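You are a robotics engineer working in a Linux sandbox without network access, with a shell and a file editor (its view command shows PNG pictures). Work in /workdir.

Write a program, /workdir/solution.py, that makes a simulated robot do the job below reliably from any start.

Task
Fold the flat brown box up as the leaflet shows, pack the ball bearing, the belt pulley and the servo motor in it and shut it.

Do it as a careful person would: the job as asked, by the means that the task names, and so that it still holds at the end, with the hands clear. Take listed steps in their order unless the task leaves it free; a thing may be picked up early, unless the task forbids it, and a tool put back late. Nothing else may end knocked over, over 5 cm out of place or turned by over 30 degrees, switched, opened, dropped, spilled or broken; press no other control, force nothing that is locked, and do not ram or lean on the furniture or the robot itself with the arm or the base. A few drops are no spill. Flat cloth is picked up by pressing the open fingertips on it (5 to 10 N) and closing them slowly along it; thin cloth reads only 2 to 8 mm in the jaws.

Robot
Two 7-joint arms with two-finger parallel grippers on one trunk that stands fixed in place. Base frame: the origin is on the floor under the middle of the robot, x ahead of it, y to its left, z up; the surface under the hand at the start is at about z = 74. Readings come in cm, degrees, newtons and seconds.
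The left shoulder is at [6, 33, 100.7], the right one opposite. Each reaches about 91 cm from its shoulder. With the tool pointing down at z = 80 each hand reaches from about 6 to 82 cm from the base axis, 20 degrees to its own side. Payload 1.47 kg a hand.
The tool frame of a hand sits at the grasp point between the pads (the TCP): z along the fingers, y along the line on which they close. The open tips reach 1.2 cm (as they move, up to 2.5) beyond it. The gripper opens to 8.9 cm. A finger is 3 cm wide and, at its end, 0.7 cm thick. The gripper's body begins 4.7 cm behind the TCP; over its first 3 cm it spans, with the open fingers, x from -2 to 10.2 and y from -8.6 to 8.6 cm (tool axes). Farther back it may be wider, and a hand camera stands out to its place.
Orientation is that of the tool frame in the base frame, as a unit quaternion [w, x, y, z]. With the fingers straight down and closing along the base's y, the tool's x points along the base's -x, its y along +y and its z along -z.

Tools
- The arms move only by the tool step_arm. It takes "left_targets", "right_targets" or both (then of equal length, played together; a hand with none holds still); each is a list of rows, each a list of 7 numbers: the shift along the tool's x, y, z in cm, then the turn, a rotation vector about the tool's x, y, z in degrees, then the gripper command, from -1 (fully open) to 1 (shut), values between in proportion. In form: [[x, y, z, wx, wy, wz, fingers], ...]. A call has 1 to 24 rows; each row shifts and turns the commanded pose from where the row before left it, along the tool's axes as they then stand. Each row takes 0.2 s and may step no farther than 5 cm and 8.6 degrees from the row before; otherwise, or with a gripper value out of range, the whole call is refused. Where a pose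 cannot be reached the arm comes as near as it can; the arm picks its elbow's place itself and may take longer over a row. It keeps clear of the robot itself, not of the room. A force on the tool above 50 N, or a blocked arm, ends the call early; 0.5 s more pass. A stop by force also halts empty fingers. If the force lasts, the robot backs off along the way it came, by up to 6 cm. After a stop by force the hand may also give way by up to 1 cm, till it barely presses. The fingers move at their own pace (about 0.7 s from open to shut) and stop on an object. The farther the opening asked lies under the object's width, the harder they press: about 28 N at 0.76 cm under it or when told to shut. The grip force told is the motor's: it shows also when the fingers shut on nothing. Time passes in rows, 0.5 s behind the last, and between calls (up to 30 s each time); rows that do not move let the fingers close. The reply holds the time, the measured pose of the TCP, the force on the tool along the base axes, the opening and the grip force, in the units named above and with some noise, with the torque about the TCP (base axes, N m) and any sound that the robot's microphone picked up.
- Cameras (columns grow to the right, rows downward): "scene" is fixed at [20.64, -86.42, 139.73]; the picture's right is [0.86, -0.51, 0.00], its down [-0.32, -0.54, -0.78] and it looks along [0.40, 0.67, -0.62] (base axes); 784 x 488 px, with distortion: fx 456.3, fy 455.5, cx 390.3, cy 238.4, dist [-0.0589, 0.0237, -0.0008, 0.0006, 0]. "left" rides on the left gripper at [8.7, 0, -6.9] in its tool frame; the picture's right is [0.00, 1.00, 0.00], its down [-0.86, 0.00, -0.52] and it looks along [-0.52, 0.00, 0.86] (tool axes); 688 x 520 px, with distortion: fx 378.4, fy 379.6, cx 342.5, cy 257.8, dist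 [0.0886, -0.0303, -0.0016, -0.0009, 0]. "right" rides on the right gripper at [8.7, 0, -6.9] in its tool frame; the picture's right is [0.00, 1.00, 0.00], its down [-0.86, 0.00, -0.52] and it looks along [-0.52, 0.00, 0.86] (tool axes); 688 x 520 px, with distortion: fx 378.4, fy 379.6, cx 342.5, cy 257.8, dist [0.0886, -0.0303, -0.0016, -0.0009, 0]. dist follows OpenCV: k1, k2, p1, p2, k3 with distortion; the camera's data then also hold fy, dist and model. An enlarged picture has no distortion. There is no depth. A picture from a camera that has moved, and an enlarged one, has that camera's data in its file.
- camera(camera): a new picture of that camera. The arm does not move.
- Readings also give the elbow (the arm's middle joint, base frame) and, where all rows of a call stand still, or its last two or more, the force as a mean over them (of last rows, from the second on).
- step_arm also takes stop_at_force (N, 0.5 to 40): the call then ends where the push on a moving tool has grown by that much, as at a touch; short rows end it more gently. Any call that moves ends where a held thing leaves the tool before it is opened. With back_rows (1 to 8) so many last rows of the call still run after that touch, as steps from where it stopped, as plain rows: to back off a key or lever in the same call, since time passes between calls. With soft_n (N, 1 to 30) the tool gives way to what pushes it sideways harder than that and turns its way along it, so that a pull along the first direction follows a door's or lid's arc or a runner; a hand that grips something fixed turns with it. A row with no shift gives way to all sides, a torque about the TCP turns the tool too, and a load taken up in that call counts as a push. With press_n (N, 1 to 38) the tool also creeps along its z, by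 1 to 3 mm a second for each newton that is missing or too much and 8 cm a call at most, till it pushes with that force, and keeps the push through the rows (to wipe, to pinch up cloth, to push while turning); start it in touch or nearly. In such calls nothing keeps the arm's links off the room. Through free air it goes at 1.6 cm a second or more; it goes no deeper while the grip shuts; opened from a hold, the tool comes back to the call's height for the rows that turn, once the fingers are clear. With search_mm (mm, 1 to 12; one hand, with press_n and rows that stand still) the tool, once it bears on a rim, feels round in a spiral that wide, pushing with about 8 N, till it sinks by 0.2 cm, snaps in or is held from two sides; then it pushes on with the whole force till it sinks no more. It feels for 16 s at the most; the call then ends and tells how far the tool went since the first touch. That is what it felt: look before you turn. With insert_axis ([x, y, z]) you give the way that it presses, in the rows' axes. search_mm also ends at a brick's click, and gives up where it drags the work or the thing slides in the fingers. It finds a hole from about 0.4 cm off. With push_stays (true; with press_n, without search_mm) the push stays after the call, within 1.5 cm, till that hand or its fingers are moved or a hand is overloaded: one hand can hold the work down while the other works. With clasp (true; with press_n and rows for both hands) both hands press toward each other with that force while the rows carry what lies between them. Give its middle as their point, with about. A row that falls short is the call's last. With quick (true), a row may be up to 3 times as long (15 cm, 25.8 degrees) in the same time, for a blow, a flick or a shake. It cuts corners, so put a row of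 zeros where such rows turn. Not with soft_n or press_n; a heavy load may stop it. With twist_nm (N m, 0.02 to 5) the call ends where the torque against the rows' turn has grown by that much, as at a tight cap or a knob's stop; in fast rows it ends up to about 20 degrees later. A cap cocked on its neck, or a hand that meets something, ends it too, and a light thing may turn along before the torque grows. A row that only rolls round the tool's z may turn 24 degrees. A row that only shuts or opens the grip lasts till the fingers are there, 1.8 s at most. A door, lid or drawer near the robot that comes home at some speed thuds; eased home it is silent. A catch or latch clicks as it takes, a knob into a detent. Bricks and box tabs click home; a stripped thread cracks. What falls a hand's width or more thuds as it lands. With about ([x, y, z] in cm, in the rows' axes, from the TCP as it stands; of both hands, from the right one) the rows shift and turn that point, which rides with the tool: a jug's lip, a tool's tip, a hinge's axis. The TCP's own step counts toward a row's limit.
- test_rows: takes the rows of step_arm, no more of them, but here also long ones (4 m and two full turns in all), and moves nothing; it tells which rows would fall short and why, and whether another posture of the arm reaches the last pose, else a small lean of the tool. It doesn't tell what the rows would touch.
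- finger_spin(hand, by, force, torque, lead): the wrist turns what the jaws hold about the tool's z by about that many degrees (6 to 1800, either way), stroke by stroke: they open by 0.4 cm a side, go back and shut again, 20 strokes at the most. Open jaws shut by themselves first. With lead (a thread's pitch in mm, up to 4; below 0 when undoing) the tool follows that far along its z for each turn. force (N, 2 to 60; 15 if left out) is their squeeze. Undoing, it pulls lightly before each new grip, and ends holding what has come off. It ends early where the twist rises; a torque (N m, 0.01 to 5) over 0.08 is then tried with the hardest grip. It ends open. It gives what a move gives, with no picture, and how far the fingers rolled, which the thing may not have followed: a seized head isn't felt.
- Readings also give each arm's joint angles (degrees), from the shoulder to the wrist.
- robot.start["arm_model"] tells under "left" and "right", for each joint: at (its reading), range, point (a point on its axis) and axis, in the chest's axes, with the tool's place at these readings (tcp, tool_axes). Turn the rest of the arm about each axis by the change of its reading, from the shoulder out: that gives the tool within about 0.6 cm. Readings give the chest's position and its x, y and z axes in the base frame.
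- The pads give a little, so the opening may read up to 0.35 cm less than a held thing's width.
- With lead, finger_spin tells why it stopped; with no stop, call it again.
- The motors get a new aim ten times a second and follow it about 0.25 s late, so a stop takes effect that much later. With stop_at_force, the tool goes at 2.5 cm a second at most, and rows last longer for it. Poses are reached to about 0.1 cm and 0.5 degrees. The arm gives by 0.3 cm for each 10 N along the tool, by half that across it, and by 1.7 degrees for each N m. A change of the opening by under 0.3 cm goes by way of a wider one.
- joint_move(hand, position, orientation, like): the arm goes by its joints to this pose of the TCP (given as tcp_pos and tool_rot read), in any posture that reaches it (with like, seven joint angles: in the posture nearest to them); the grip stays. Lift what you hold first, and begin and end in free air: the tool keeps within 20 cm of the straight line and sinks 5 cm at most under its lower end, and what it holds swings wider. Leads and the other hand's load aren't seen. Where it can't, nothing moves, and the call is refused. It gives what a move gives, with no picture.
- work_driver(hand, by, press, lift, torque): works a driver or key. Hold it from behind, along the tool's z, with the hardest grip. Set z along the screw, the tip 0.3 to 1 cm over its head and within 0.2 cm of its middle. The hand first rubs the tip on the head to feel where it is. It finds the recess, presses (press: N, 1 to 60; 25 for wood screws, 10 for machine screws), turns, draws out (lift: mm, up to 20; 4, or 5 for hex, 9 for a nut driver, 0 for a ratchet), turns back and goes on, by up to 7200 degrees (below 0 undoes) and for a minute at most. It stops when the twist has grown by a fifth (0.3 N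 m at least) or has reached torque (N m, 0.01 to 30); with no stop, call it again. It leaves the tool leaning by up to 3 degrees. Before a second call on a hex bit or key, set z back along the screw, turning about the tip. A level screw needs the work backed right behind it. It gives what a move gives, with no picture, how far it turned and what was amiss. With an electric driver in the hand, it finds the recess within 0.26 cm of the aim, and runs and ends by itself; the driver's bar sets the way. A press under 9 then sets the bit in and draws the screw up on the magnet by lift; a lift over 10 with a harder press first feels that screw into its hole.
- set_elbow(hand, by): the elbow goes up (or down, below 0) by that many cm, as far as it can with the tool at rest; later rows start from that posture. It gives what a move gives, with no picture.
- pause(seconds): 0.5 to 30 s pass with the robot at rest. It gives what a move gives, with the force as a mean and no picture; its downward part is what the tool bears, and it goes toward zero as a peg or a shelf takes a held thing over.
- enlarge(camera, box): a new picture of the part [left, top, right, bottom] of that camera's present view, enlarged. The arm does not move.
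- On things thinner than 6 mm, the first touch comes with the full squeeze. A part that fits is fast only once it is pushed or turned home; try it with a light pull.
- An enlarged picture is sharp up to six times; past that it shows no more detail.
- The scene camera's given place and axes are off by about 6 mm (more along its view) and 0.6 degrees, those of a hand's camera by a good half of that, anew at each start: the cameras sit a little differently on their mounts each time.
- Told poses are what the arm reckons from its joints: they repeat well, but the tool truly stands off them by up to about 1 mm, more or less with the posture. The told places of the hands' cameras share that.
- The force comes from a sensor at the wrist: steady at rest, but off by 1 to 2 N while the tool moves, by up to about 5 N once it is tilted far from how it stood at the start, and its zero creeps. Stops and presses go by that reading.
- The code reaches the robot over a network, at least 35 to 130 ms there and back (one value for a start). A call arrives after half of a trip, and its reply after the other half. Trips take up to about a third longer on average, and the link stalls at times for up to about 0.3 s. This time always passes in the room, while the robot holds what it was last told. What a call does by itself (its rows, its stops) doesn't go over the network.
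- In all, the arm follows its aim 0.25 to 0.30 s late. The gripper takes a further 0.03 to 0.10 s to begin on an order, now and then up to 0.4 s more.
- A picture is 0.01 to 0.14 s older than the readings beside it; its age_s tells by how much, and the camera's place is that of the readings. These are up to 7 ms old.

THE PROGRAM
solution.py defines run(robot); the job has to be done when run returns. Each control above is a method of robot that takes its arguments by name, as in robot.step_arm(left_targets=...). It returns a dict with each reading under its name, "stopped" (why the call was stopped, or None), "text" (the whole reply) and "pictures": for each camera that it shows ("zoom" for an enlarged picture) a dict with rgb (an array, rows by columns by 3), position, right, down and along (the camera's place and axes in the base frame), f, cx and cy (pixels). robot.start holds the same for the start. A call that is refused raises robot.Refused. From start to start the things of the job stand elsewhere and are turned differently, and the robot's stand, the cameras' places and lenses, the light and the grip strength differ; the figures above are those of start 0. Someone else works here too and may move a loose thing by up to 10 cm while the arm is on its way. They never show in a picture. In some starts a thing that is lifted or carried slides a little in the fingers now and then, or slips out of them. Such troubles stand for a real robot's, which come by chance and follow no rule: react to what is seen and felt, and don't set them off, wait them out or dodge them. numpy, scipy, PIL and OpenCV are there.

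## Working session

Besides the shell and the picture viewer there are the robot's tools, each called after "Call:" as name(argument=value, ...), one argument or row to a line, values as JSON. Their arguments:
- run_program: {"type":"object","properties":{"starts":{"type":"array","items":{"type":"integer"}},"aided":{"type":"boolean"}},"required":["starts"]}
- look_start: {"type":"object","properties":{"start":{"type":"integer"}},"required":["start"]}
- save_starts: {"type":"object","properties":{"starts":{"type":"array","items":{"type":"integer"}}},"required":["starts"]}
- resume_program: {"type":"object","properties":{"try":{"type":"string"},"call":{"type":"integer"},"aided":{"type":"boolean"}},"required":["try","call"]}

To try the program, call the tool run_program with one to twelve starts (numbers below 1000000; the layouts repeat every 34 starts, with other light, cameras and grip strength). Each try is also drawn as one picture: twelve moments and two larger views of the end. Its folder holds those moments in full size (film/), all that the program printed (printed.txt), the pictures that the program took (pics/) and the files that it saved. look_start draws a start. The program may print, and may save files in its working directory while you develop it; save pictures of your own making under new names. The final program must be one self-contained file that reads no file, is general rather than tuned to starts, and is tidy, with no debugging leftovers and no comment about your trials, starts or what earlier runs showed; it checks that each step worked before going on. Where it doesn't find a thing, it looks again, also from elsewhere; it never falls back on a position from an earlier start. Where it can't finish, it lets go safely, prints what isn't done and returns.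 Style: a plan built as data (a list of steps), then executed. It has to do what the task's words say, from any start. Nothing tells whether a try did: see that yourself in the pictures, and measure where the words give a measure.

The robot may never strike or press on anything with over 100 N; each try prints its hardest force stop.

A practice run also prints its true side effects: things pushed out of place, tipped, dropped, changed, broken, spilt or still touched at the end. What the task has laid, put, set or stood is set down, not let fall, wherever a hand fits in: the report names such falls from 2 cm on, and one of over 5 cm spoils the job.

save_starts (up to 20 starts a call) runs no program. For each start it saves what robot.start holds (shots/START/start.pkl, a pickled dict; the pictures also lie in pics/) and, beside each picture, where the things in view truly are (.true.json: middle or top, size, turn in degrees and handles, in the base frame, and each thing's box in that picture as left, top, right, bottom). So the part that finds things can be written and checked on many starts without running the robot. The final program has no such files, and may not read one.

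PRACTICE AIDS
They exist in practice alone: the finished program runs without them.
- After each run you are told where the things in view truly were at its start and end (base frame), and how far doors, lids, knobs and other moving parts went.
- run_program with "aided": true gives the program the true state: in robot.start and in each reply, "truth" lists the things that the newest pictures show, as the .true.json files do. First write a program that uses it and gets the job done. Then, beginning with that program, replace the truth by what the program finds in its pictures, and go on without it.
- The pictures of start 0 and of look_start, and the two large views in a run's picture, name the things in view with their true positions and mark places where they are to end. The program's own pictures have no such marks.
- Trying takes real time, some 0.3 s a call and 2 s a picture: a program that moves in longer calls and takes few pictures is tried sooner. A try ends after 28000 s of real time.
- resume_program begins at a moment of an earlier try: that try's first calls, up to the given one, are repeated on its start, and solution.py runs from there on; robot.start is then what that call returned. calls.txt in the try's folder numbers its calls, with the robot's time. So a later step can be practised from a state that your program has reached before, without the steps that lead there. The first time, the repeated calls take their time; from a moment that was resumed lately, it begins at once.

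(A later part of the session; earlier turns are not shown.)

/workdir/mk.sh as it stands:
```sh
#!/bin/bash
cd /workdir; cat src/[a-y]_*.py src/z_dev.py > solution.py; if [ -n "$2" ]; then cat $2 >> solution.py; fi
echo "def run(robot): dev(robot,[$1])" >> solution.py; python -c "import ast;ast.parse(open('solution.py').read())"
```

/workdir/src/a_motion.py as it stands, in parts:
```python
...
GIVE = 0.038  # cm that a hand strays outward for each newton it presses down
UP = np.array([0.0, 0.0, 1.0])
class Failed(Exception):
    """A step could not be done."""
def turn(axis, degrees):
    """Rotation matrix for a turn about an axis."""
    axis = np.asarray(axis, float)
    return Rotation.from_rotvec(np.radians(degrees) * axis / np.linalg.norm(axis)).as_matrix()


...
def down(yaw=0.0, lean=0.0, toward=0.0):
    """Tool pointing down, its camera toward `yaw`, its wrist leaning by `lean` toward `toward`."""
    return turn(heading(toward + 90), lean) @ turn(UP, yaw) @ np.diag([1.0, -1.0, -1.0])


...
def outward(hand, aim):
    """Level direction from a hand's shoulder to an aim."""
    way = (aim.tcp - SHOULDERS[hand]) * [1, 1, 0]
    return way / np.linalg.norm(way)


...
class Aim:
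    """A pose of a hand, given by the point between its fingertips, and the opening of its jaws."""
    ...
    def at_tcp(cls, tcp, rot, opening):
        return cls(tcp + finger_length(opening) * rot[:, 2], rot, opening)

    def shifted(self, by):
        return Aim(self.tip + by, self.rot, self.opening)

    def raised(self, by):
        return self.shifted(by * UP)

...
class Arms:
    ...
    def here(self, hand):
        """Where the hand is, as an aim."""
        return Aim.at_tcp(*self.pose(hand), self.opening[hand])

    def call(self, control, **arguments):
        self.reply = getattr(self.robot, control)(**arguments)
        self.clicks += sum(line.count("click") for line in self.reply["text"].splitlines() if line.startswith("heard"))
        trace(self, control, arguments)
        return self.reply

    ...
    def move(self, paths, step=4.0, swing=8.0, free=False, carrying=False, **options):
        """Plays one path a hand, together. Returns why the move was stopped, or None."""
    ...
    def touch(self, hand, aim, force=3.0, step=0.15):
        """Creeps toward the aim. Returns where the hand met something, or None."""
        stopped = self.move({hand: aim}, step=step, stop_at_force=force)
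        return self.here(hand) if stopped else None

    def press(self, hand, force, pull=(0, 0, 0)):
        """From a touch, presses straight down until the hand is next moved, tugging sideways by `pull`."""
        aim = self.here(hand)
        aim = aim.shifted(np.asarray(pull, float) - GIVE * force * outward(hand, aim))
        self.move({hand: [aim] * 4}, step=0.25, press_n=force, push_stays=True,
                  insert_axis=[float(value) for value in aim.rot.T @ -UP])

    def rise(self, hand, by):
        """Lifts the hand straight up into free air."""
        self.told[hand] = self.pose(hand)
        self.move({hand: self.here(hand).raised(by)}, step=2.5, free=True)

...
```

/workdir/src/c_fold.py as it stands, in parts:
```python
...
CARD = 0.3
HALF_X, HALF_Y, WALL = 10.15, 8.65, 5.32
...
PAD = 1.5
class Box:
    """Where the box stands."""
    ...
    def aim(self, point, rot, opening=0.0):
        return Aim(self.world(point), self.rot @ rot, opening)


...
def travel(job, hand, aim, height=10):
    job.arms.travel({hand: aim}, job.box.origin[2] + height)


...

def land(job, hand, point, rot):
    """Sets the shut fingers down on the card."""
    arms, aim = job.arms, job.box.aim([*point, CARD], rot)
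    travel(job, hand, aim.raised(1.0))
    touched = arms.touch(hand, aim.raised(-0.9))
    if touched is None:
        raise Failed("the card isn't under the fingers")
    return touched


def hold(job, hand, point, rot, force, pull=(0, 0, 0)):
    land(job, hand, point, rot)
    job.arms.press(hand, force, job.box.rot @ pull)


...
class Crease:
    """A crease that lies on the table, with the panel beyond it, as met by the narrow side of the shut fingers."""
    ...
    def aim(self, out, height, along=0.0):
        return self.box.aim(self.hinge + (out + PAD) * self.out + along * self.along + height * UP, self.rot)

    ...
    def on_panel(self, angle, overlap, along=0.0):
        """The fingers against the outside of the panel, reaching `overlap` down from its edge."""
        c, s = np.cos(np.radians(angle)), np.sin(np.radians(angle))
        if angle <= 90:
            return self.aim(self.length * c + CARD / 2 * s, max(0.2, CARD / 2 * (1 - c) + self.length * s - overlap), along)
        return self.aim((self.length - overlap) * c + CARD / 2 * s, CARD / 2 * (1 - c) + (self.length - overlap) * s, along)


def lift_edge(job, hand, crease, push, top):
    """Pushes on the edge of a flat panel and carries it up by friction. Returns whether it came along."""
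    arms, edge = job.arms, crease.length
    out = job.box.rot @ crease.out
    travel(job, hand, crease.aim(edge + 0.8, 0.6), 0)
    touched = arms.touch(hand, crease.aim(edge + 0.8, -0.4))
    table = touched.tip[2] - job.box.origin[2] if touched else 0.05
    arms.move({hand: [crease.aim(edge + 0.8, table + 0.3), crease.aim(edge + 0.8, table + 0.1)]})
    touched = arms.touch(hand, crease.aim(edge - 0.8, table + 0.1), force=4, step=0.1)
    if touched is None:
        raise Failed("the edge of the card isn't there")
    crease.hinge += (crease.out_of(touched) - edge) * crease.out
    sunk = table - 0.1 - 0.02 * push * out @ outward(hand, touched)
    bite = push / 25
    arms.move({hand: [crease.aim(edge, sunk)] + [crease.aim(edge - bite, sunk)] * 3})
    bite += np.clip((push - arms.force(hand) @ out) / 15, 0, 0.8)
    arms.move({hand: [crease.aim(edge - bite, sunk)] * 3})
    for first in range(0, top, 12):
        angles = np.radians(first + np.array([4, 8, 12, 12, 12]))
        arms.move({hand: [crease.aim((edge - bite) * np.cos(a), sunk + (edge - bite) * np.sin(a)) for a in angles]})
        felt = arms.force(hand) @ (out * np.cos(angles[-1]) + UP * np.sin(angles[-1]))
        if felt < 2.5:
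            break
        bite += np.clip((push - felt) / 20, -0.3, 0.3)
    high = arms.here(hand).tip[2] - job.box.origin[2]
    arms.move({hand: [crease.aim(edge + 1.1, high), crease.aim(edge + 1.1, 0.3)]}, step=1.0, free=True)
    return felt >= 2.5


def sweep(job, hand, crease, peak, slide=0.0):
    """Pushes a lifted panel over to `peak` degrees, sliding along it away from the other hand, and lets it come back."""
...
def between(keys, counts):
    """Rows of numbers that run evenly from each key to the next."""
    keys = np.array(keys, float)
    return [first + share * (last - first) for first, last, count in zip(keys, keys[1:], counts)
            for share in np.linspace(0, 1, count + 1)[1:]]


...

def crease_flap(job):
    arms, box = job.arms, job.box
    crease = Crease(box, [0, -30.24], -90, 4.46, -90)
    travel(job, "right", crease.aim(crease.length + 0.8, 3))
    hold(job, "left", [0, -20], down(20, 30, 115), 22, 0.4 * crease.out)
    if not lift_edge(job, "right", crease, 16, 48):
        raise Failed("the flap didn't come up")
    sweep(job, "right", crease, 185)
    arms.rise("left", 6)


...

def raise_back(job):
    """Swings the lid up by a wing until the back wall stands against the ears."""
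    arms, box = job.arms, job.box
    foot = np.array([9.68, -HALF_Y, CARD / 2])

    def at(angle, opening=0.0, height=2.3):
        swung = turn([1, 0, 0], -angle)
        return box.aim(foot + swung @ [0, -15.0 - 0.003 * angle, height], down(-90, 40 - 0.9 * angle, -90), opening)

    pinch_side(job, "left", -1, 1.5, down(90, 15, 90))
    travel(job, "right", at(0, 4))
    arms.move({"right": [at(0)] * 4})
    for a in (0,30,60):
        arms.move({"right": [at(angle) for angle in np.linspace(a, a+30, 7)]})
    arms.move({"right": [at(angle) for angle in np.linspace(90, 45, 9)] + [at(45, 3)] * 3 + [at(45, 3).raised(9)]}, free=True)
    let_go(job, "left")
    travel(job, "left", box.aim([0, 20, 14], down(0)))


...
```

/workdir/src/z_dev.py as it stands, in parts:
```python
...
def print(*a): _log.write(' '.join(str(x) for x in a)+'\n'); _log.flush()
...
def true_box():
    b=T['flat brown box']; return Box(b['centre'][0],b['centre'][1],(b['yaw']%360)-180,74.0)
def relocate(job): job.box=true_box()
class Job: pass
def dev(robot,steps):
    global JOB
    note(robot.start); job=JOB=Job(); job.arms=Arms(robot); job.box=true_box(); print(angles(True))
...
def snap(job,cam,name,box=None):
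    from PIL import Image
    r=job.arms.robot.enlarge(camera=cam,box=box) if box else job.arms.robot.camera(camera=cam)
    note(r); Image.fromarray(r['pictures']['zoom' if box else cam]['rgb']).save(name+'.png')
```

```bash
cd /workdir; ./lg
```

```text
/workdir/runs/044_start4/
Sf=90 Sn=89 Efn=90 Ebf=79 Ebn=79 WT=81 IW=98 Wf=90 Wn=90 FL=91
== raise_back t= 384.5
  1 mv L[-10.92 1.57 2.09] w4.99 
  2 mv L[-10.07 1.46 2.28] w0.29/25N 
  3 mv R[1.88 -24.62 9.99] w4.00 
  4 mv R[9.62 -23.65 2.50] w4.00 Sn=90
  5 mv R[9.62 -23.58 2.40]F[-0.4 0.5 1.6] w0.29/25N 
  6 mv L[-9.98 1.54 2.36]F[-2.6 1.8 3.9] w0.36/24N R[9.74 -20.82 9.53]F[1.2 -2.8 -3.4] w0.29/24N box[0.1 0.1 0.7]1/3 Sf=89 Ebn=80 BW=18 LID=10 Wf=87
  7 mv L[-9.95 1.78 2.41]F[-0.8 3.6 4.6] w0.48/22N R[9.98 -14.98 14.28]F[1.5 -6.1 0.2] w0.32/25N box[0.3 0.7 1.1]3/4 Sf=88 Sn=91 Ebf=82 Ebn=86 BW=30 LID=27 Wf=86
  8 mv R[9.87 -6.60 15.56]F[0.5 -3.9 0.5] w0.29/25N box[-0.0 0.8 0.3]2/1 Sf=89 Ebf=89 Ebn=89 BW=83 LID=2 Wf=87
  9 mv R[9.69 -17.67 21.37] w3.00 box[-0.2 0.1 0.2]0/0 Sn=90 Ebf=82 Ebn=85 BW=27 LID=6 Wf=88
 10 mv L[-10.18 1.59 10.29] w3.00 box[-0.2 0.1 0.1]0/0 
== relocate t= 416.4
== shut_lid t= 416.4
 14 press L[0.01 9.01 5.52]F[0.2 -1.2 7.6] 
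 16 mv R[-0.02 -21.08 17.32] Ebf=86 Ebn=87 BW=50 LID=13
 17 mv R[-0.02 -10.27 20.33] Ebf=88 Ebn=89 BW=76 LID=18
 18 mv R[-0.05 -7.81 19.52] Ebf=89 BW=82 LID=20
 19 mv R[-0.04 -5.46 18.22] Ebf=90 Ebn=90 BW=89 LID=21
 20 mv R[-0.03 -3.42 16.56]F[-0.7 -1.0 1.2] BW=90 LID=29
 21 mv R[-0.04 -1.77 14.82]F[0.4 -1.1 1.1] LID=39
 22 mv R[-0.01 -0.90 12.64]F[-0.4 -0.6 1.5] LID=49
 23 mv R[-0.09 -0.61 10.43] LID=59
 24 mv R[0.03 -0.67 8.54]F[0.4 -0.2 4.2] LID=70 FL=98
 25 mv R[0.00 -0.35 6.89]F[-1.9 -2.6 6.3] LID=84 FL=104
 26 mv L[-0.01 9.23 5.42]F[-0.6 2.0 7.3] R[0.08 -0.22 5.82]F[-5.6 -5.6 18.1] Sf=90 Ebn=91 LID=92 FL=102
 27 mv R[0.10 -0.20 5.81]F[-9.2 -8.0 24.3] FL=103
 28 mv L[-0.23 9.09 12.92] R[0.20 -0.12 5.81]F[-6.9 -6.1 23.0] Ebn=90
 29 mv R[-0.08 -0.09 6.10] LID=91 FL=91
 30 mv R[0.00 -0.03 7.56]F[-0.0 0.4 1.7] Ebf=89 Ebn=89 BW=87 LID=83 FL=92
 31 mv R[0.06 -0.06 15.58] BW=79 LID=57 FL=91
 32 pause 
END Sf=90 Sn=90 Efn=90 Ebf=89 Ebn=89 WT=81 IW=98 BW=79 LID=57 Wf=88 Wn=90 FL=91
```

```bash
cd /workdir; python - <<'E'
s=open('/workdir/src/c_fold.py').read()
i=s.index("def raise_back(job):")
s=s[:i]
s=s.replace('''    high = arms.here(hand).tip[2] - job.box.origin[2]
    arms.move({hand: [crease.aim(edge + 1.1, high), crease.aim(edge + 1.1, 0.3)]}, step=1.0, free=True)
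    return felt >= 2.5
''','''    if release:
        high = arms.here(hand).tip[2] - job.box.origin[2]
        arms.move({hand: [crease.aim(edge + 1.1, high), crease.aim(edge + 1.1, 0.3)]}, step=1.0, free=True)
    return felt >= 2.5
''').replace("def lift_edge(job, hand, crease, push, top):","def lift_edge(job, hand, crease, push, top, release=True):")
s=s.replace('''    sweep(job, "right", crease, 185)
    arms.rise("left", 6)''','''    sweep(job, "right", crease, 112)
    arms.rise("left", 6)''')
s+='''def raise_back(job):
    """Stands the back wall square to the floor, by tipping the tray up while the lid is held on the table."""
    arms, box = job.arms, job.box
    crease = Crease(box, [0, -HALF_Y], 90, 2 * HALF_Y + CARD / 2, 90)
    travel(job, "left", crease.aim(crease.length + 0.8, 8))
    hold(job, "right", [0, -21], down(0, 28, -90), 18, [0, 0.3, 0])
    lift_edge(job, "left", crease, 9, 24, False)
    path = [crease.on_panel(a, np.interp(a, [24, 50], [0.5, 1.5])).shifted(box.rot @ [0, np.interp(a, [24, 60], [-0.5, 0]), 0]) for a in np.linspace(26, 90, 16)]
    arms.move({"left": path[:4]})
    arms.move({"left": path[4:8]})
    arms.move({"left": path[8:]})
    arms.move({"left": [crease.on_panel(a, 1.5) for a in np.linspace(85, 25, 13)]})
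    arms.rise("left", 12)
    arms.rise("right", 10)
    travel(job, "right", box.aim([5, -35, 14], down(0)))
'''
open('/workdir/src/c_fold.py','w').write(s)
s=open('/workdir/src/z_dev.py').read()
s=s.replace('''def relocate(job): job.box=true_box()''','''def relocate(job): job.box=true_box()
def relid(job):
    b=T['back wall']; p=np.array(b['pivot']); a=b['axis']; yaw=np.degrees(np.arctan2(-a[1],-a[0]))
    o=p+turn(UP,yaw)@[0,8.65,0]; job.box=Box(o[0],o[1],yaw,74.0); print('relid',o,yaw)''')
open('/workdir/src/z_dev.py','w').write(s)
E
./mk.sh "(raise_back,),(relid,),(crease_wing,1),(relid,),(crease_wing,-1),(relid,),(crease_flap,)"
```

```text
(no output)
```

Call:
resume_program(
  try="042_start4",
  call=103,
  aided=true,
)

```text
start 4: the program ran to its end; ended at 360 s after 47 calls; force stops 0; side effects: spares box left back ear is still touched; picture: runs/045_start4/film.png
truly, at the start (base frame, cm): flat brown box middle [57.1, -11.5, 74.1], turned 176.0 degrees; ball bearing middle [64.2, 15.6, 74.9], turned -74.0 degrees; flat brown box inside top [57.1, -11.7, 74.3], turned 176.0 degrees; belt pulley middle [65.1, 25.3, 74.9], turned 76.0 degrees; servo motor middle [56.3, 15.7, 74.9], turned 77.0 degrees; flat brown box back wall middle [56.2, -22.8, 74.1], turned to -0.0 degrees (shut 90.0, open 0.0); flat brown box right back ear middle [43.5, -21.7, 74.1], turned to 0.0 degrees (shut 90.0, open 0.0); flat brown box right side middle [44.3, -10.5, 74.1], turned to 0.0 degrees (shut 90.0, open 0.0); flat brown box lid middle [55.4, -33.6, 74.1], turned to 0.0 degrees (shut 90.0, open 0.0); flat brown box right lid wing middle [43.6, -33.0, 74.1], turned to 0.0 degrees (shut 90.0, open 0.0); flat brown box left back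 ear middle [69.0, -23.7, 74.1], turned to 0.0 degrees (shut 90.0, open 0.0); flat brown box front wall middle [57.9, -0.2, 74.1], turned to -0.0 degrees (shut 90.0, open 0.0); flat brown box right front ear middle [45.2, 0.7, 74.1], turned to -0.0 degrees (shut 90.0, open 0.0); flat brown box left side middle [69.9, -12.5, 74.1], turned to 0.0 degrees (shut 90.0, open 0.0); flat brown box wall top middle [58.2, 2.8, 74.1], turned to -0.0 degrees (shut 90.0, open 0.0); flat brown box left lid wing middle [67.1, -34.8, 74.1], turned to 0.0 degrees (shut 90.0, open 0.0)
truly, at the end (base frame, cm): flat brown box middle [52.0, -4.4, 77.5], turned 146.0 degrees; ball bearing middle [64.2, 15.6, 74.9], turned -74.0 degrees; flat brown box inside top [51.9, -4.5, 77.6], turned 146.0 degrees; belt pulley middle [65.1, 25.3, 74.9], turned 76.0 degrees; flat brown box lid middle [40.1, -22.1, 74.2], turned to -0.2 degrees (shut 90.0, open 0.0); flat brown box lid flap middle [34.3, -30.7, 74.2], turned to 0.1 degrees (shut 90.0, open 0.0); flat brown box left lid wing middle [47.9, -27.8, 76.2], turned to 90.1 degrees (shut 90.0, open 0.0); flat brown box left back ear middle [53.0, -16.0, 76.6], turned to 80.7 degrees (shut 90.0, open 0.0); flat brown box back wall middle [46.1, -13.2, 74.1], turned to 23.2 degrees (shut 90.0, open 0.0); flat brown box right lid wing middle [30.1, -15.9, 74.2], turned to 0.3 degrees (shut 90.0, open 0.0); flat brown box left side middle [59.9, -10.9, 80.0], turned to 88.6 degrees (shut 90.0, open 0.0); flat brown box right back ear middle [40.8, -7.9, 76.6], turned to 80.4 degrees (shut 90.0, open 0.0); flat brown box inner wall middle [55.5, 0.8, 83.2], turned to 99.6 degrees (shut 90.0, open 0.0); flat brown box wall top middle [55.2,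 0.3, 85.7], turned to 79.5 degrees (shut 90.0, open 0.0); flat brown box front wall middle [55.9, 1.4, 83.4], turned to 89.6 degrees (shut 90.0, open 0.0); flat brown box right side middle [43.0, 0.5, 80.0], turned to 88.5 degrees (shut 90.0, open 0.0)
truly, parts that move: flat brown box back wall turns from 90 (shut) to 0 (open) degrees: -0 at the start, -1.8 to 88.9 on the way, 23.2 at the end; flat brown box right back ear turns from 90 (shut) to 0 (open) degrees: 0 at the start, 0 to 89.5 on the way, 80.4 at the end; flat brown box right side turns from 90 (shut) to 0 (open) degrees: 0 at the start, 0 to 90.2 on the way, 88.5 at the end; flat brown box lid turns from 90 (shut) to 0 (open) degrees: 0 at the start, -1 to 9.1 on the way, -0.2 at the end; flat brown box right lid wing turns from 90 (shut) to 0 (open) degrees: 0 at the start, 0 to 0.3 on the way, 0.3 at the end; flat brown box left back ear turns from 90 (shut) to 0 (open) degrees: 0 at the start, 0 to 89.5 on the way, 80.7 at the end; flat brown box front wall turns from 90 (shut) to 0 (open) degrees: -0 at the start, -0 to 90.5 on the way, 89.6 at the end; flat brown box right front ear turns from 90 (shut) to 0 (open) degrees: -0 at the start, -0 to 91.4 on the way, 89.9 at the end
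```

```bash
cd /workdir; ./lg
```

```text
/workdir/runs/045_start4/
Sf=90 Sn=89 Eff=90 Efn=90 Ebf=79 Ebn=79 FW=90 WT=81 IW=98
== raise_back t= 257.4
  4 press R[0.04 -20.99 0.37]F[3.4 -1.3 16.6] 
  9 mv L[-0.02 10.46 0.04]F[-2.2 5.8 2.5] Efn=91
 10 mv L[-0.00 10.44 0.04]F[-2.3 8.0 3.0] 
 11 mv L[-0.02 10.07 3.41]F[-0.7 6.0 0.6] box[0.0 -0.2 2.0]0/10 Efn=90 BW=6 LID=4
 12 mv L[0.02 9.13 6.76]F[-2.4 11.4 3.0] R[0.03 -21.03 0.37]F[2.2 -2.9 18.2] box[0.0 -0.7 3.8]0/20 BW=14 LID=7
 13 mv L[0.18 7.49 10.00]F[-3.0 16.0 7.0] box[0.1 -1.5 5.5]-1/32 Sn=88 Ebf=80 Ebn=80 BW=22 LID=9
 14 mv L[0.35 3.43 13.50]F[0.3 9.4 9.7] R[0.02 -21.40 0.34]F[1.4 -6.9 18.8] box[0.4 -3.7 6.8]-2/51 Ebf=86 Ebn=86 WT=79 IW=100 BW=51 LID=0
 15 mv L[0.04 -7.17 17.43]F[-0.8 1.4 15.9] box[0.3 -9.0 8.8]-2/89 Ebf=90 Ebn=90 BW=89
 16 mv L[-0.03 8.97 5.88] box[0.5 -1.5 4.2]-2/28 Sn=89 Ebf=82 Ebn=82 BW=28
 18 mv R[-0.54 -20.85 9.29] box[0.5 -0.4 0.1]-2/0 BW=27
 19 mv R[4.95 -35.04 13.99] Sf=89
== relid t= 294.9
relid [53.83 -5.46 74.1 ] -2.862405226111748
== crease_wing 1 t= 294.9
 21 mv L[-1.56 -19.49 1.28] box[-0.0 -0.5 3.1]-0/20 Ebf=81 Ebn=81 BW=23
 22 touch L[-1.59 -19.52 0.58]F[-1.2 -0.6 1.0] box[-0.1 -0.7 3.6]-0/23 
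 23 press L[-1.56 -19.51 0.38]F[-6.8 1.2 19.7] 
 24 mv L[-1.55 -19.50 0.37]F[-7.6 2.7 22.4] R[16.35 -21.45 0.55] 
 27 touch R[15.66 -21.51 0.19]F[1.6 -0.4 0.3] Wf=2
 28 mv R[15.67 -21.51 0.03]F[7.6 -0.5 3.3] Wf=0
 29 mv R[15.65 -21.53 0.13]F[16.9 0.3 0.6] Wf=2
 30 mv R[15.56 -21.55 0.76]F[16.3 0.4 -0.5] Wf=9
 31 mv R[15.41 -21.56 1.46]F[15.4 -0.4 -0.2] Wf=19
 32 mv R[15.02 -21.55 2.35]F[14.8 0.2 3.3] Wf=31
 33 mv R[14.53 -21.57 3.02]F[13.5 -0.4 5.8] Wf=42
 34 mv R[16.77 -21.47 0.13] Wf=17
 35 mv R[8.05 -25.97 0.67]F[-3.7 0.9 10.7] WT=80 Wf=172
 36 mv R[13.44 -26.05 9.66] Wf=90
 37 mv L[-1.57 -18.96 4.33] box[-0.0 -0.0 1.1]-0/6 
 38 mv L[0.03 8.05 14.01] Ebf=80 Ebn=80 BW=21
== relid t= 336.4
relid [53.73 -5.46 74.1 ] -2.862405226111748
== crease_wing -1 t= 336.4
 39 mv R[-14.00 -21.95 10.12] box[-0.9 0.7 0.1]-27/0 
 40 mv R[-16.50 -21.48 3.09] box[-1.0 0.5 2.2]-27/14 LID=-1
 41 mv L[1.45 -19.50 1.36] box[-1.3 0.7 1.9]-31/11 Ebf=79 Ebn=79 BW=20 LID=0
 42 touch L[1.54 -19.58 0.68]F[-1.8 -0.4 0.6] box[-1.4 0.7 2.1]-31/13 
 43 press L[1.00 -19.48 0.33]F[3.2 -6.1 20.7] box[-1.7 1.0 3.4]-31/22 Sf=88 Sn=88 Ebf=80 Ebn=80 BW=22
 46 mv L[0.99 -19.49 0.33]F[1.7 -4.6 22.4] R[-16.36 -21.47 0.37] Sf=89 BW=23
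 47 touch R[-14.75 -21.53 0.45] box[-1.8 1.0 3.5]-31/23 Ebf=81
FAILED the edge of the card isn't there
END Sf=89 Sn=88 Eff=90 Efn=90 Ebf=81 Ebn=80 FW=90 WT=80 IW=100 BW=23 Wf=90
```

```bash
cd /workdir; python - <<'E'
s=open('/workdir/src/a_motion.py').read()
i=s.index("    def press(self"); j=s.index("    def rise(self")
s=s[:i]+'''    def press(self, hand, force, tug=(0, 0, 0)):
        """From a touch, presses straight down until the hand is next moved, straining sideways by `tug` cm more."""
        aim = Aim.at_tcp(*self.told[hand], self.opening[hand]).shifted(np.asarray(tug, float))
        self.move({hand: [aim] * 4}, step=0.25, press_n=force, push_stays=True,
                  insert_axis=[float(value) for value in aim.rot.T @ -UP])

'''+s[j:]
open('/workdir/src/a_motion.py','w').write(s)
s=open('/workdir/src/c_fold.py').read()
s=s.replace('''    land(job, hand, point, rot)
    job.arms.press(hand, force, job.box.rot @ pull)
''','''    touched = land(job, hand, point, rot, height)
    job.arms.press(hand, force, job.box.rot @ pull - GIVE * force * outward(hand, touched))
''').replace("def hold(job, hand, point, rot, force, pull=(0, 0, 0)):","def hold(job, hand, point, rot, force, pull=(0, 0, 0), height=10):")
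s=s.replace("def land(job, hand, point, rot):","def land(job, hand, point, rot, height):").replace("    travel(job, hand, aim.raised(1.0))\n    touched","    travel(job, hand, aim.raised(1.0), height)\n    touched")
i=s.index("def crease_flap(job):")
s=s[:i]+'''def raise_back(job):
    """Stands the back wall square to the floor, by tipping the tray up while the lid is held on the table."""
    arms, box = job.arms, job.box
    crease = Crease(box, [0, -HALF_Y], 90, 2 * HALF_Y + CARD / 2, 90)
    travel(job, "left", crease.aim(crease.length + 0.8, 8))
    hold(job, "right", [0, -27], down(0, 30, -90), 20, [0, 0.3, 0])
    lift_edge(job, "left", crease, 7, 24, False)
    path = [crease.on_panel(a, np.interp(a, [24, 50], [0.3, 1.2])).shifted(box.rot @ [0, np.interp(a, [24, 50], [-0.3, 0]), 0]) for a in np.linspace(26, 88, 16)]
    arms.move({"left": path[:4]})
    arms.move({"left": path[4:8]})
    arms.move({"left": path[8:]})
    arms.move({"left": [crease.on_panel(a, 1.2) for a in np.linspace(85, 15, 13)]})


def crease_lid(job):
    arms, box = job.arms, job.box
    hold(job, "left", [0, -18.5], down(20, 30, 115), 22, height=16)
    arms.rise("right", 8)
    pull = np.zeros(3)
    for crease, push, peak, slide in ((Crease(box, [9.68, -21.5], 0, 4.42, 0), 14, 185, -4.5),
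                                      (Crease(box, [0, -30.24], -90, 4.46, -90), 16, 115, 0),
                                      (Crease(box, [-9.68, -21.5], 180, 4.42, 180), 14, 185, 4.5)):
        if slide > 0:
            travel(job, "right", box.aim([-15, -35, 10], down(-135)))
        travel(job, "right", crease.aim(crease.length + 0.8, 3))
        arms.press("left", 22, box.rot @ (0.5 * crease.out - pull))
        pull = 0.5 * crease.out
        if not lift_edge(job, "right", crease, push, 48):
            raise Failed("a wing or the flap didn't come up")
        sweep(job, "right", crease, peak, slide)
    travel(job, "right", box.aim([-15, -40, 18], down(-135)))
    arms.press("left", 22, box.rot @ -pull)
    arms.move({"left": arms.here("left").raised(10)}, step=0.8, free=True)
    travel(job, "left", box.aim([0, 20, 16], down(0)), 16)


def shut_lid(job):
    arms, box = job.arms, job.box
    stop = box.aim([0, 8.9, 5.7], down(90, 20, 90))
    travel(job, "left", stop.raised(1.0))
    arms.touch("left", stop.raised(-0.6))
    arms.press("left", 8)

    def on_lid(lid, reach, lean, opening, yaw):
        point = [0, -HALF_Y, 5.46] + turn([1, 0, 0], -90 - lid) @ [0, -reach, -CARD / 2]
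        rot = down(yaw, lean, -90)
        return box.aim(point + rot[:, 1] * opening / 2, rot, opening)

    edge = Crease(box, [0, -HALF_Y], -90, 21.7, 0)
    def edge_aim(a):
        return edge.on_panel(a, 1.5).shifted(box.rot @ [0, 0.8, 0])
    travel(job, "right", edge_aim(15).shifted(box.rot @ [0, -2, 0]), 18)
    path = [edge_aim(a) for a in np.linspace(15, 90, 16)]
    arms.move({"right": path[:8]})
    arms.move({"right": path[8:]})
    keys = [(10, 14.5, 15, 0, 0), (25, 13.5, 35, 0, 0), (40, 11, 35, 4, 0), (52, 8.5, 35, 8, 0)]
    for a, b in zip(keys, keys[1:]):
        arms.move({"right": [on_lid(*row) for row in between([a, b], [5])]})
    arms.rise("left", 3)
    arms.move({"left": box.aim([0, 14.5, 8.5], down(90))})
    arms.move({"right": [on_lid(*row) for row in between([(52, 8.5, 35, 8, 0), (58, 6.4, 35, 8, 0), (66, 6.0, 35, 8, 0), (66, 6.95, 35, 8, 0)], [3, 3, 3])]})
    hinge = np.array([0, -HALF_Y, 5.46]) + 16.28 * np.array([0, np.sin(np.radians(66)), np.cos(np.radians(66))])
    def at_flap(slope):
        edge = hinge + 4.5 * np.array([0, np.cos(np.radians(slope)), -np.sin(np.radians(slope))])
        return box.aim([0, edge[1] + 0.15 + PAD, max(6.1, edge[2] - 1.4)], down(90))
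    arms.move({"left": [at_flap(s) for s in np.linspace(20, 50, 6)]})
    arms.move({"left": [at_flap(s) for s in np.linspace(50, 78, 6)] + [at_flap(78)] * 2})
    for a, b in ((66, 72), (72, 78)):
        arms.move({"right": [on_lid(lid, 6.4 / np.sin(np.radians(lid)), 35, 8, 0) for lid in np.linspace(a, b, 5)]})
    arms.move({"left": [box.aim([0, 11, 6.5], down(90)), box.aim([0, 11, 11], down(90))]})
    arms.move({"left": [box.aim([0, 6, 11], down(90, 10, 90))]})
    arms.touch("left", box.aim([0, 6, 5], down(90, 10, 90)), force=12, step=0.4)
    arms.rise("left", 6)
    arms.rise("right", 2)
    arms.rise("right", 12)
    arms.call("pause", seconds=10)
    snap(job,"scene","end")
'''
open('/workdir/src/c_fold.py','w').write(s)
E
./mk.sh "(raise_back,),(crease_lid,),(relocate,),(shut_lid,)"
```

```text
(no output)
```

Call:
resume_program(
  try="042_start4",
  call=103,
  aided=true,
)

```text
start 4: the program ran to its end; ended at 481 s after 97 calls; force stops 1, the hardest at 50 N; side effects: spares box lid is still touched; picture: runs/046_start4/film.png
truly, at the start (base frame, cm): flat brown box middle [57.1, -11.5, 74.1], turned 176.0 degrees; ball bearing middle [64.2, 15.6, 74.9], turned -74.0 degrees; flat brown box inside top [57.1, -11.7, 74.3], turned 176.0 degrees; belt pulley middle [65.1, 25.3, 74.9], turned 76.0 degrees; servo motor middle [56.3, 15.7, 74.9], turned 77.0 degrees; flat brown box back wall middle [56.2, -22.8, 74.1], turned to -0.0 degrees (shut 90.0, open 0.0); flat brown box right back ear middle [43.5, -21.7, 74.1], turned to 0.0 degrees (shut 90.0, open 0.0); flat brown box right side middle [44.3, -10.5, 74.1], turned to 0.0 degrees (shut 90.0, open 0.0); flat brown box lid middle [55.4, -33.6, 74.1],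 turned to 0.0 degrees (shut 90.0, open 0.0); flat brown box right lid wing middle [43.6, -33.0, 74.1], turned to 0.0 degrees (shut 90.0, open 0.0); flat brown box left back ear middle [69.0, -23.7, 74.1], turned to 0.0 degrees (shut 90.0, open 0.0); flat brown box front wall middle [57.9, -0.2, 74.1], turned to -0.0 degrees (shut 90.0, open 0.0); flat brown box right front ear middle [45.2, 0.7, 74.1], turned to -0.0 degrees (shut 90.0, open 0.0); flat brown box left side middle [69.9, -12.5, 74.1], turned to 0.0 degrees (shut 90.0, open 0.0); flat brown box wall top middle [58.2, 2.8, 74.1], turned to -0.0 degrees (shut 90.0, open 0.0); flat brown box left lid wing middle [67.1, -34.8, 74.1], turned to 0.0 degrees (shut 90.0, open 0.0)
truly, at the end (base frame, cm): flat brown box middle [54.0, -2.2, 74.1], turned 177.0 degrees; flat brown box lid flap middle [53.5, -11.2, 91.4], turned to 94.5 degrees (shut 90.0, open 0.0); flat brown box lid middle [53.4, -14.6, 83.8], turned to 81.2 degrees (shut 90.0, open 0.0); flat brown box wall top middle [54.4, 6.2, 79.5], turned to 80.1 degrees (shut 90.0, open 0.0); flat brown box left lid wing middle [63.1, -13.0, 83.9], turned to 90.4 degrees (shut 90.0, open 0.0); flat brown box right lid wing middle [43.8, -12.0, 83.9], turned to 90.9 degrees (shut 90.0, open 0.0); flat brown box inner wall middle [54.4, 5.8, 77.0], turned to 99.0 degrees (shut 90.0, open 0.0); flat brown box front wall middle [54.5, 6.5, 76.8], turned to 89.6 degrees (shut 90.0, open 0.0); flat brown box right front ear middle [47.2, 6.5, 76.9], turned to 89.9 degrees (shut 90.0, open 0.0); flat brown box back wall middle [53.4, -13.3, 75.0], turned to 17.8 degrees (shut 90.0, open 0.0); flat brown box right back ear middle [46.3, -10.0, 76.9], turned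 to 92.1 degrees (shut 90.0, open 0.0); flat brown box right side middle [43.8, -1.6, 76.8], turned to 88.6 degrees (shut 90.0, open 0.0); box leaflet middle [88.2, -16.7, 87.3], turned -91.0 degrees
truly, parts that move: flat brown box back wall turns from 90 (shut) to 0 (open) degrees: -0 at the start, -0.3 to 27.5 on the way, 17.8 at the end; flat brown box right back ear turns from 90 (shut) to 0 (open) degrees: 0 at the start, 0 to 154 on the way, 92.1 at the end; flat brown box right side turns from 90 (shut) to 0 (open) degrees: 0 at the start, 0 to 88.7 on the way, 88.6 at the end; flat brown box lid turns from 90 (shut) to 0 (open) degrees: 0 at the start, -0.1 to 124.4 on the way, 81.2 at the end; flat brown box right lid wing turns from 90 (shut) to 0 (open) degrees: 0 at the start, 0 to 172 on the way, 90.9 at the end; flat brown box left back ear turns from 90 (shut) to 0 (open) degrees: 0 at the start, 0 to 154.2 on the way, 92.2 at the end; flat brown box front wall turns from 90 (shut) to 0 (open) degrees: -0 at the start, -0 to 90.5 on the way, 89.6 at the end; flat brown box right front ear turns from 90 (shut) to 0 (open) degrees: -0 at the start, -0 to 90.8 on the way, 89.9 at the end
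```

```bash
cd /workdir; ./lg
```

```text
/workdir/runs/046_start4/
Sf=90 Sn=89 Eff=90 Efn=90 Ebf=79 Ebn=79 FW=90 WT=81 IW=98
== raise_back t= 257.4
  4 press R[0.00 -26.98 0.36]F[4.4 -1.0 19.1] 
  9 mv L[0.00 10.48 0.03]F[-0.8 5.0 3.0] 
 10 mv L[0.01 10.45 0.03]F[-2.9 7.5 4.3] Efn=91
 11 mv L[-0.01 10.07 3.39]F[-0.0 5.4 0.5] box[0.0 -0.2 2.0]0/10 Efn=90 LID=4
 12 mv L[-0.02 9.15 6.80]F[-1.6 10.6 2.7] box[0.0 -0.6 3.8]0/20 LID=7
 13 mv L[0.17 7.51 10.14]F[-2.0 14.2 6.5] box[0.1 -1.5 5.6]-1/32 Sf=89 Sn=88 LID=10
 14 mv L[0.38 3.53 13.54]F[1.5 8.6 8.7] R[-0.04 -27.33 0.36]F[4.0 -3.8 17.8] box[0.5 -3.6 6.8]-2/51 Sf=88 WT=79 IW=100 LID=0
 15 mv L[0.10 -6.50 17.42]F[-0.8 1.6 13.0] R[-0.04 -27.32 0.35]F[2.2 -5.3 20.7] box[0.3 -8.6 8.8]-2/87 
 16 mv L[-0.05 9.94 3.24] box[0.5 -1.4 4.2]-2/28 
== crease_lid t= 290.6
 17 mv L[0.09 -18.55 1.45] box[0.5 -1.4 4.1]-2/27 Sf=89 Sn=89 Ebf=82 Ebn=82 BW=28
 18 touch L[0.08 -18.50 0.56]F[-1.1 -1.0 0.9] BW=27
 19 press L[0.06 -18.49 0.40]F[-0.7 -1.6 19.8] 
 20 mv L[0.06 -18.48 0.40]F[-1.4 -0.4 22.0] R[-0.60 -26.71 7.20] 
 22 press L[0.07 -18.50 0.39]F[-8.1 3.8 23.6] 
 26 touch R[15.65 -21.52 0.13]F[1.8 -0.7 0.2] 
 27 mv R[15.63 -21.48 0.01]F[8.9 -0.2 2.8] 
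 28 mv R[15.63 -21.50 0.07]F[15.3 0.2 0.4] Wf=1
 29 mv R[15.53 -21.55 0.73]F[15.7 0.1 -0.4] Wf=9
 30 mv R[15.31 -21.57 1.48]F[15.9 -0.4 0.2] Wf=19
 31 mv R[14.98 -21.56 2.30]F[13.5 -0.1 2.3] Wf=31
 32 mv R[14.49 -21.57 3.02]F[13.5 -0.5 5.7] Wf=42
 33 mv R[16.73 -21.48 0.32] Wf=17
 34 mv R[8.03 -25.91 0.64]F[-3.6 0.8 11.5] Wf=172
 35 mv R[13.45 -26.05 9.57] Wf=90
 37 press L[0.07 -18.55 0.39]F[-3.7 7.1 22.6] 
 41 touch R[0.04 -36.67 0.14] FL=1
 42 mv R[-0.02 -36.69 -0.00]F[-1.2 -8.7 3.4] FL=0
 43 mv R[-0.03 -36.67 0.01]F[-0.8 -15.4 2.9] 
 44 mv R[-0.02 -36.58 0.54]F[1.0 -15.9 -0.2] FL=7
 45 mv R[-0.01 -36.47 1.18]F[0.5 -17.0 0.2] FL=15
 46 mv R[-0.01 -36.19 2.01]F[-0.5 -18.5 4.0] FL=27
 47 mv R[0.02 -35.72 2.77]F[-2.7 -18.1 8.4] FL=38
 48 mv R[-0.01 -37.76 0.21] FL=15
 49 mv R[0.13 -31.16 3.49]F[0.9 -3.4 2.6] FL=109
 50 mv R[-0.03 -33.77 10.23] FL=54
 54 press L[0.05 -18.59 0.41]F[5.2 -4.4 19.8] 
 57 mv R[-16.43 -21.53 0.15] box[0.4 -1.4 4.1]-2/27 
 58 touch L[0.04 -18.58 0.41]F[4.6 -2.7 21.8] R[-15.85 -21.49 0.07] 
 59 mv R[-15.81 -21.46 0.16]F[-9.7 -0.6 3.9] 
 60 mv R[-15.81 -21.47 0.17]F[-13.9 0.1 5.7] 
 61 mv R[-15.74 -21.49 0.68]F[-12.7 1.7 -0.6] Wn=7
 62 mv R[-15.61 -21.48 1.37]F[-15.3 0.3 -0.4] Wn=16
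 63 mv R[-15.36 -21.49 2.01]F[-18.2 0.5 3.2] Wn=24
 64 mv R[-14.78 -21.54 2.94]F[-19.0 -0.8 9.4] box[0.5 -1.4 4.1]-2/27 Wn=39
 65 mv R[-16.92 -21.52 0.35] box[0.4 -1.4 4.1]-2/27 Wn=15
 66 mv R[-8.30 -25.96 0.68]F[-11.5 -2.5 22.3] Wn=172
 67 mv R[-13.73 -26.08 9.78] Wn=91
 70 press L[0.02 -18.56 0.40]F[-1.9 0.1 23.3] 
 71 mv L[-0.25 -18.24 8.07]F[-1.5 -0.4 -0.7] box[0.4 -0.1 0.1]-2/0 Ebf=81 Ebn=81 BW=25
== relocate t= 423.2
== shut_lid t= 423.2
 75 press L[0.15 8.86 5.55]F[-2.3 0.1 7.3] 
 76 mv R[-0.01 -32.35 7.58] FL=55
 77 mv R[-0.02 -32.46 4.11]F[-0.7 -1.6 1.0] FL=78
 78 mv L[0.31 9.07 5.68]F[-1.0 2.6 8.0] R[-0.05 -23.29 15.22] box[0.2 0.5 0.3]0/1 Sf=88 Sn=88 WT=80 IW=99 LID=32 FL=55
 79 mv R[0.01 -9.32 20.49]F[0.3 -0.5 2.5] box[0.2 0.4 0.1]0/0 Sf=89 Sn=89 LID=56 FL=65
 80 mv R[0.12 -3.27 18.65]F[-4.3 -6.3 14.7] LID=72 FL=75
 81 mv R[0.17 -3.12 18.37]F[-0.3 0.2 3.6] w2.59 box[0.2 0.6 0.1]-1/0 LID=69 FL=62 STOP row 3 (left hand): the force on the tool passed its limit at 50 N (the readings are from after the 
 82 mv L[0.38 9.00 5.86]F[-1.1 -0.4 4.4] R[0.14 -5.69 8.79]F[-0.2 -2.2 6.1] w8.32/8N box[0.3 0.9 0.1]0/0 Ebn=147 BW=0 LID=121 Wf=107 Wn=108 FL=116
 84 mv L[0.02 14.54 8.52] Ebf=147
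 85 mv R[0.38 -6.37 7.57]F[-7.2 -5.1 23.8] w9.12/18N box[0.4 0.2 0.1]0/0 Ebf=150 Ebn=149 LID=122 Wf=106 Wn=107 FL=156
 86 mv L[-0.01 10.74 7.29] box[0.4 0.2 0.1]-1/0 Ebn=150
 87 mv L[0.02 8.83 6.32] R[0.41 -6.34 7.58]F[-4.7 -4.6 22.4] w9.16/17N 
 88 mv R[0.42 -6.16 7.41]F[-9.6 -4.7 32.7] w9.20/17N box[0.5 0.2 0.1]-1/0 Ebf=152 LID=123 Wn=106
 89 mv R[0.47 -6.00 7.22]F[-15.2 -2.7 44.4] w9.20/17N Ebf=154 LID=124
 90 mv L[0.05 11.01 11.05] Ebn=154 FL=157
 92 touch L[0.04 5.98 5.00] R[0.51 -5.96 7.21]F[-12.7 -2.4 43.2] w9.24/18N 
 94 mv R[0.53 -6.40 7.73]F[0.2 -2.6 13.8] w9.16/18N box[0.5 0.3 0.1]-1/0 Ebf=149 Ebn=149 LID=121 FL=156
 95 mv R[0.37 -6.03 13.78]F[0.3 -0.3 2.2] w7.96 box[0.1 2.9 0.1]0/0 Ebf=92 BW=18 LID=81 Wf=90 Wn=91 FL=96 STOP row 5 (right hand): the held thing left the tool
 96 pause FL=94
END Sf=89 Sn=89 Eff=90 Efn=90 Ebf=92 Ebn=92 FW=90 WT=80 IW=99 BW=18 LID=81 Wf=90 Wn=91 FL=94
```

```bash
cd /workdir; python - <<'E'
s=open('/workdir/src/c_fold.py').read()
i=s.index("    def on_lid("); j=s.index('    hinge = np.array([0, -HALF_Y, 5.46])')
s=s[:i]+'''    def on_lid(back, lid, reach, opening, yaw):
        point = [0, -HALF_Y, CARD / 2] + turn([1, 0, 0], -back) @ [0, -5.31, 0] + turn([1, 0, 0], -back - lid) @ [0, -reach, -CARD / 2]
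        corner = opening / 2 + (PAD * abs(np.sin(np.radians(yaw))) + 0.7 * np.cos(np.radians(yaw)) if lid < 55 else 0)
        return box.aim(point - corner * turn([1, 0, 0], 35) @ [0, 1, 0], down(yaw, 35, -90), opening)

    first = on_lid(14, 0, 14.2, 0, -90)
    travel(job, "right", first.shifted(box.rot @ [0, -6, 0]), 18)
    keys = [(14, 0, 14.2, 0, -90), (50, 0, 14.2, 0, -90), (90, 0, 14.2, 0, -90), (90, 20, 13.5, 0, -90), (90, 32, 12.5, 0, 0), (90, 42, 10.5, 4, 0), (90, 52, 8.5, 8, 0)]
    for a, b, n in zip(keys, keys[1:], [8, 8, 5, 12, 5, 5]):
        arms.move({"right": [on_lid(*row) for row in [a] + between([a, b], [n])]})
    arms.rise("left", 3)
    arms.move({"left": box.aim([0, 14.5, 8.5], down(90))})
    arms.move({"right": [on_lid(*row) for row in between([keys[-1], (90, 58, 6.4, 8, 0), (90, 66, 6.0, 8, 0), (90, 66, 6.95, 8, 0)], [3, 3, 3])]})
'''+s[j:]
s=s.replace("on_lid(lid, 6.4 / np.sin(np.radians(lid)), 35, 8, 0)","on_lid(90, lid, 6.4 / np.sin(np.radians(lid)), 8, 0)")
open('/workdir/src/c_fold.py','w').write(s)
E
./mk.sh "(shut_lid,)"
```

```text
(no output)
```

Call:
resume_program(
  try="046_start4",
  call=175,
  aided=true,
)

```text
start 4: the program ran to its end; ended at 481 s after 25 calls; force stops 0; side effects: spares box flap is still touched; picture: runs/047_start4/film.png
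truly, at the start (base frame, cm): flat brown box middle [57.1, -11.5, 74.1], turned 176.0 degrees; ball bearing middle [64.2, 15.6, 74.9], turned -74.0 degrees; flat brown box inside top [57.1, -11.7, 74.3], turned 176.0 degrees; belt pulley middle [65.1, 25.3, 74.9], turned 76.0 degrees; servo motor middle [56.3, 15.7, 74.9], turned 77.0 degrees; flat brown box back wall middle [56.2, -22.8, 74.1], turned to -0.0 degrees (shut 90.0, open 0.0); flat brown box right back ear middle [43.5, -21.7, 74.1], turned to 0.0 degrees (shut 90.0, open 0.0); flat brown box right side middle [44.3, -10.5, 74.1], turned to 0.0 degrees (shut 90.0, open 0.0); flat brown box lid middle [55.4, -33.6, 74.1], turned to 0.0 degrees (shut 90.0, open 0.0); flat brown box right lid wing middle [43.6, -33.0, 74.1], turned to 0.0 degrees (shut 90.0, open 0.0); flat brown box left back ear middle [69.0, -23.7, 74.1], turned to 0.0 degrees (shut 90.0, open 0.0); flat brown box front wall middle [57.9, -0.2, 74.1], turned to -0.0 degrees (shut 90.0, open 0.0); flat brown box right front ear middle [45.2, 0.7, 74.1], turned to -0.0 degrees (shut 90.0, open 0.0); flat brown box left side middle [69.9, -12.5, 74.1], turned to 0.0 degrees (shut 90.0, open 0.0); flat brown box wall top middle [58.2, 2.8, 74.1], turned to -0.0 degrees (shut 90.0, open 0.0); flat brown box left lid wing middle [67.1, -34.8, 74.1], turned to 0.0 degrees (shut 90.0, open 0.0)
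truly, at the end (base frame, cm): flat brown box middle [54.0, -3.9, 74.1], turned 177.0 degrees; belt pulley middle [65.1, 25.3, 74.9], turned 76.0 degrees; flat brown box lid flap middle [54.4, 4.1, 85.5], turned to 34.1 degrees (shut 90.0, open 0.0); flat brown box lid middle [53.9, -5.5, 82.7], turned to 71.3 degrees (shut 90.0, open 0.0); flat brown box wall top middle [54.4, 4.5, 79.5], turned to 80.7 degrees (shut 90.0, open 0.0); flat brown box inner wall middle [54.4, 4.1, 77.0], turned to 98.4 degrees (shut 90.0, open 0.0); flat brown box front wall middle [54.4, 4.8, 76.8], turned to 89.5 degrees (shut 90.0, open 0.0); flat brown box right lid wing middle [44.3, -3.8, 80.9], turned to 90.7 degrees (shut 90.0, open 0.0); flat brown box right front ear middle [47.2, 4.8, 76.8], turned to 89.6 degrees (shut 90.0, open 0.0); flat brown box right side middle [43.8, -3.3, 76.8], turned to 89.1 degrees (shut 90.0, open 0.0); flat brown box left side middle [64.1, -4.4, 76.8], turned to 89.1 degrees (shut 90.0, open 0.0); flat brown box back wall middle [53.5, -12.8, 76.8], turned to 85.2 degrees (shut 90.0, open 0.0); box leaflet middle [88.2, -16.7, 87.3], turned -91.0 degrees
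truly, parts that move: flat brown box back wall turns from 90 (shut) to 0 (open) degrees: -0 at the start, -0 to 90.5 on the way, 85.2 at the end; flat brown box right back ear turns from 90 (shut) to 0 (open) degrees: 0 at the start, 0 to 90 on the way, 89.3 at the end; flat brown box right side turns from 90 (shut) to 0 (open) degrees: 0 at the start, 0 to 89.1 on the way, 89.1 at the end; flat brown box lid turns from 90 (shut) to 0 (open) degrees: 0 at the start, -0.1 to 88 on the way, 71.3 at the end; flat brown box right lid wing turns from 90 (shut) to 0 (open) degrees: 0 at the start, 0 to 172 on the way, 90.7 at the end; flat brown box left back ear turns from 90 (shut) to 0 (open) degrees: 0 at the start, 0 to 90 on the way, 89.3 at the end; flat brown box front wall turns from 90 (shut) to 0 (open) degrees: -0 at the start, -0 to 90.5 on the way, 89.5 at the end; flat brown box right front ear turns from 90 (shut) to 0 (open) degrees: -0 at the start, -0 to 90.8 on the way, 89.6 at the end
```

```bash
cd /workdir; ./lg
```

```text
/workdir/runs/047_start4/
Sf=89 Sn=89 Eff=90 Efn=90 Ebn=81 FW=90 WT=79 IW=100 Wn=91 FL=54
== shut_lid t= 423.2
  1 mv L[-0.07 8.84 6.65] Ebf=81 BW=25
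  3 press L[0.25 8.78 5.57]F[-1.7 -0.4 6.8] 
  4 mv R[-0.04 -34.84 3.82] Wf=90
  5 mv R[0.03 -22.52 14.19] LID=5
  6 mv R[0.07 -10.00 18.89] box[0.1 -0.1 0.3]0/1 LID=9
  7 mv R[0.06 -5.41 17.45]F[0.2 -1.3 1.4] LID=19
  8 mv R[0.06 -2.70 15.79]F[0.6 -1.5 1.4] LID=31
  9 mv R[0.05 -3.93 11.90]F[-0.0 -1.3 1.1] w3.96 Ebn=90 BW=90 LID=41
 10 mv R[0.04 -5.79 8.22]F[-0.1 -0.4 2.4] w8.08/1N Ebf=90 LID=51
 11 mv L[0.09 8.88 7.97] LID=52
 12 mv L[0.06 14.49 8.53] LID=51
 13 mv R[0.03 -5.57 6.24]F[0.6 -0.9 1.8] w8.08 box[0.2 0.9 0.1]0/0 WT=80 LID=61
 14 mv L[0.06 10.79 7.27]F[0.6 1.6 0.3] LID=62 FL=85
 15 mv L[0.03 8.85 6.34]F[0.2 2.6 0.5] box[0.2 0.8 0.1]0/0 BW=89 LID=63 FL=110
 16 mv R[0.06 -5.44 5.83]F[-2.0 -2.3 5.4] w8.11/2N LID=66 FL=112
 17 mv R[0.16 -5.43 5.32]F[-2.0 -2.9 8.7] w8.21/5N Ebf=89 Ebn=89 BW=86 LID=74 FL=108
 18 mv L[0.00 11.01 11.07] Ebf=90 Ebn=90 BW=88 LID=77 FL=63
 20 touch L[0.12 6.06 6.43]F[-0.8 0.9 3.0] WT=81 IW=98 BW=90 LID=88 FL=18
 21 mv L[-0.02 6.08 12.27] BW=88 LID=78 FL=34
 22 mv R[-0.01 -5.48 6.73] w8.04 box[0.2 1.2 0.1]0/0 Ebf=89 Ebn=89 BW=85 LID=71
 23 mv R[-0.01 -5.50 18.76] w8.04 
 24 pause 
END Sf=89 Sn=89 Eff=90 Efn=90 Ebf=89 Ebn=89 FW=90 WT=81 IW=98 BW=85 LID=71 Wf=90 Wn=91 FL=34
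```

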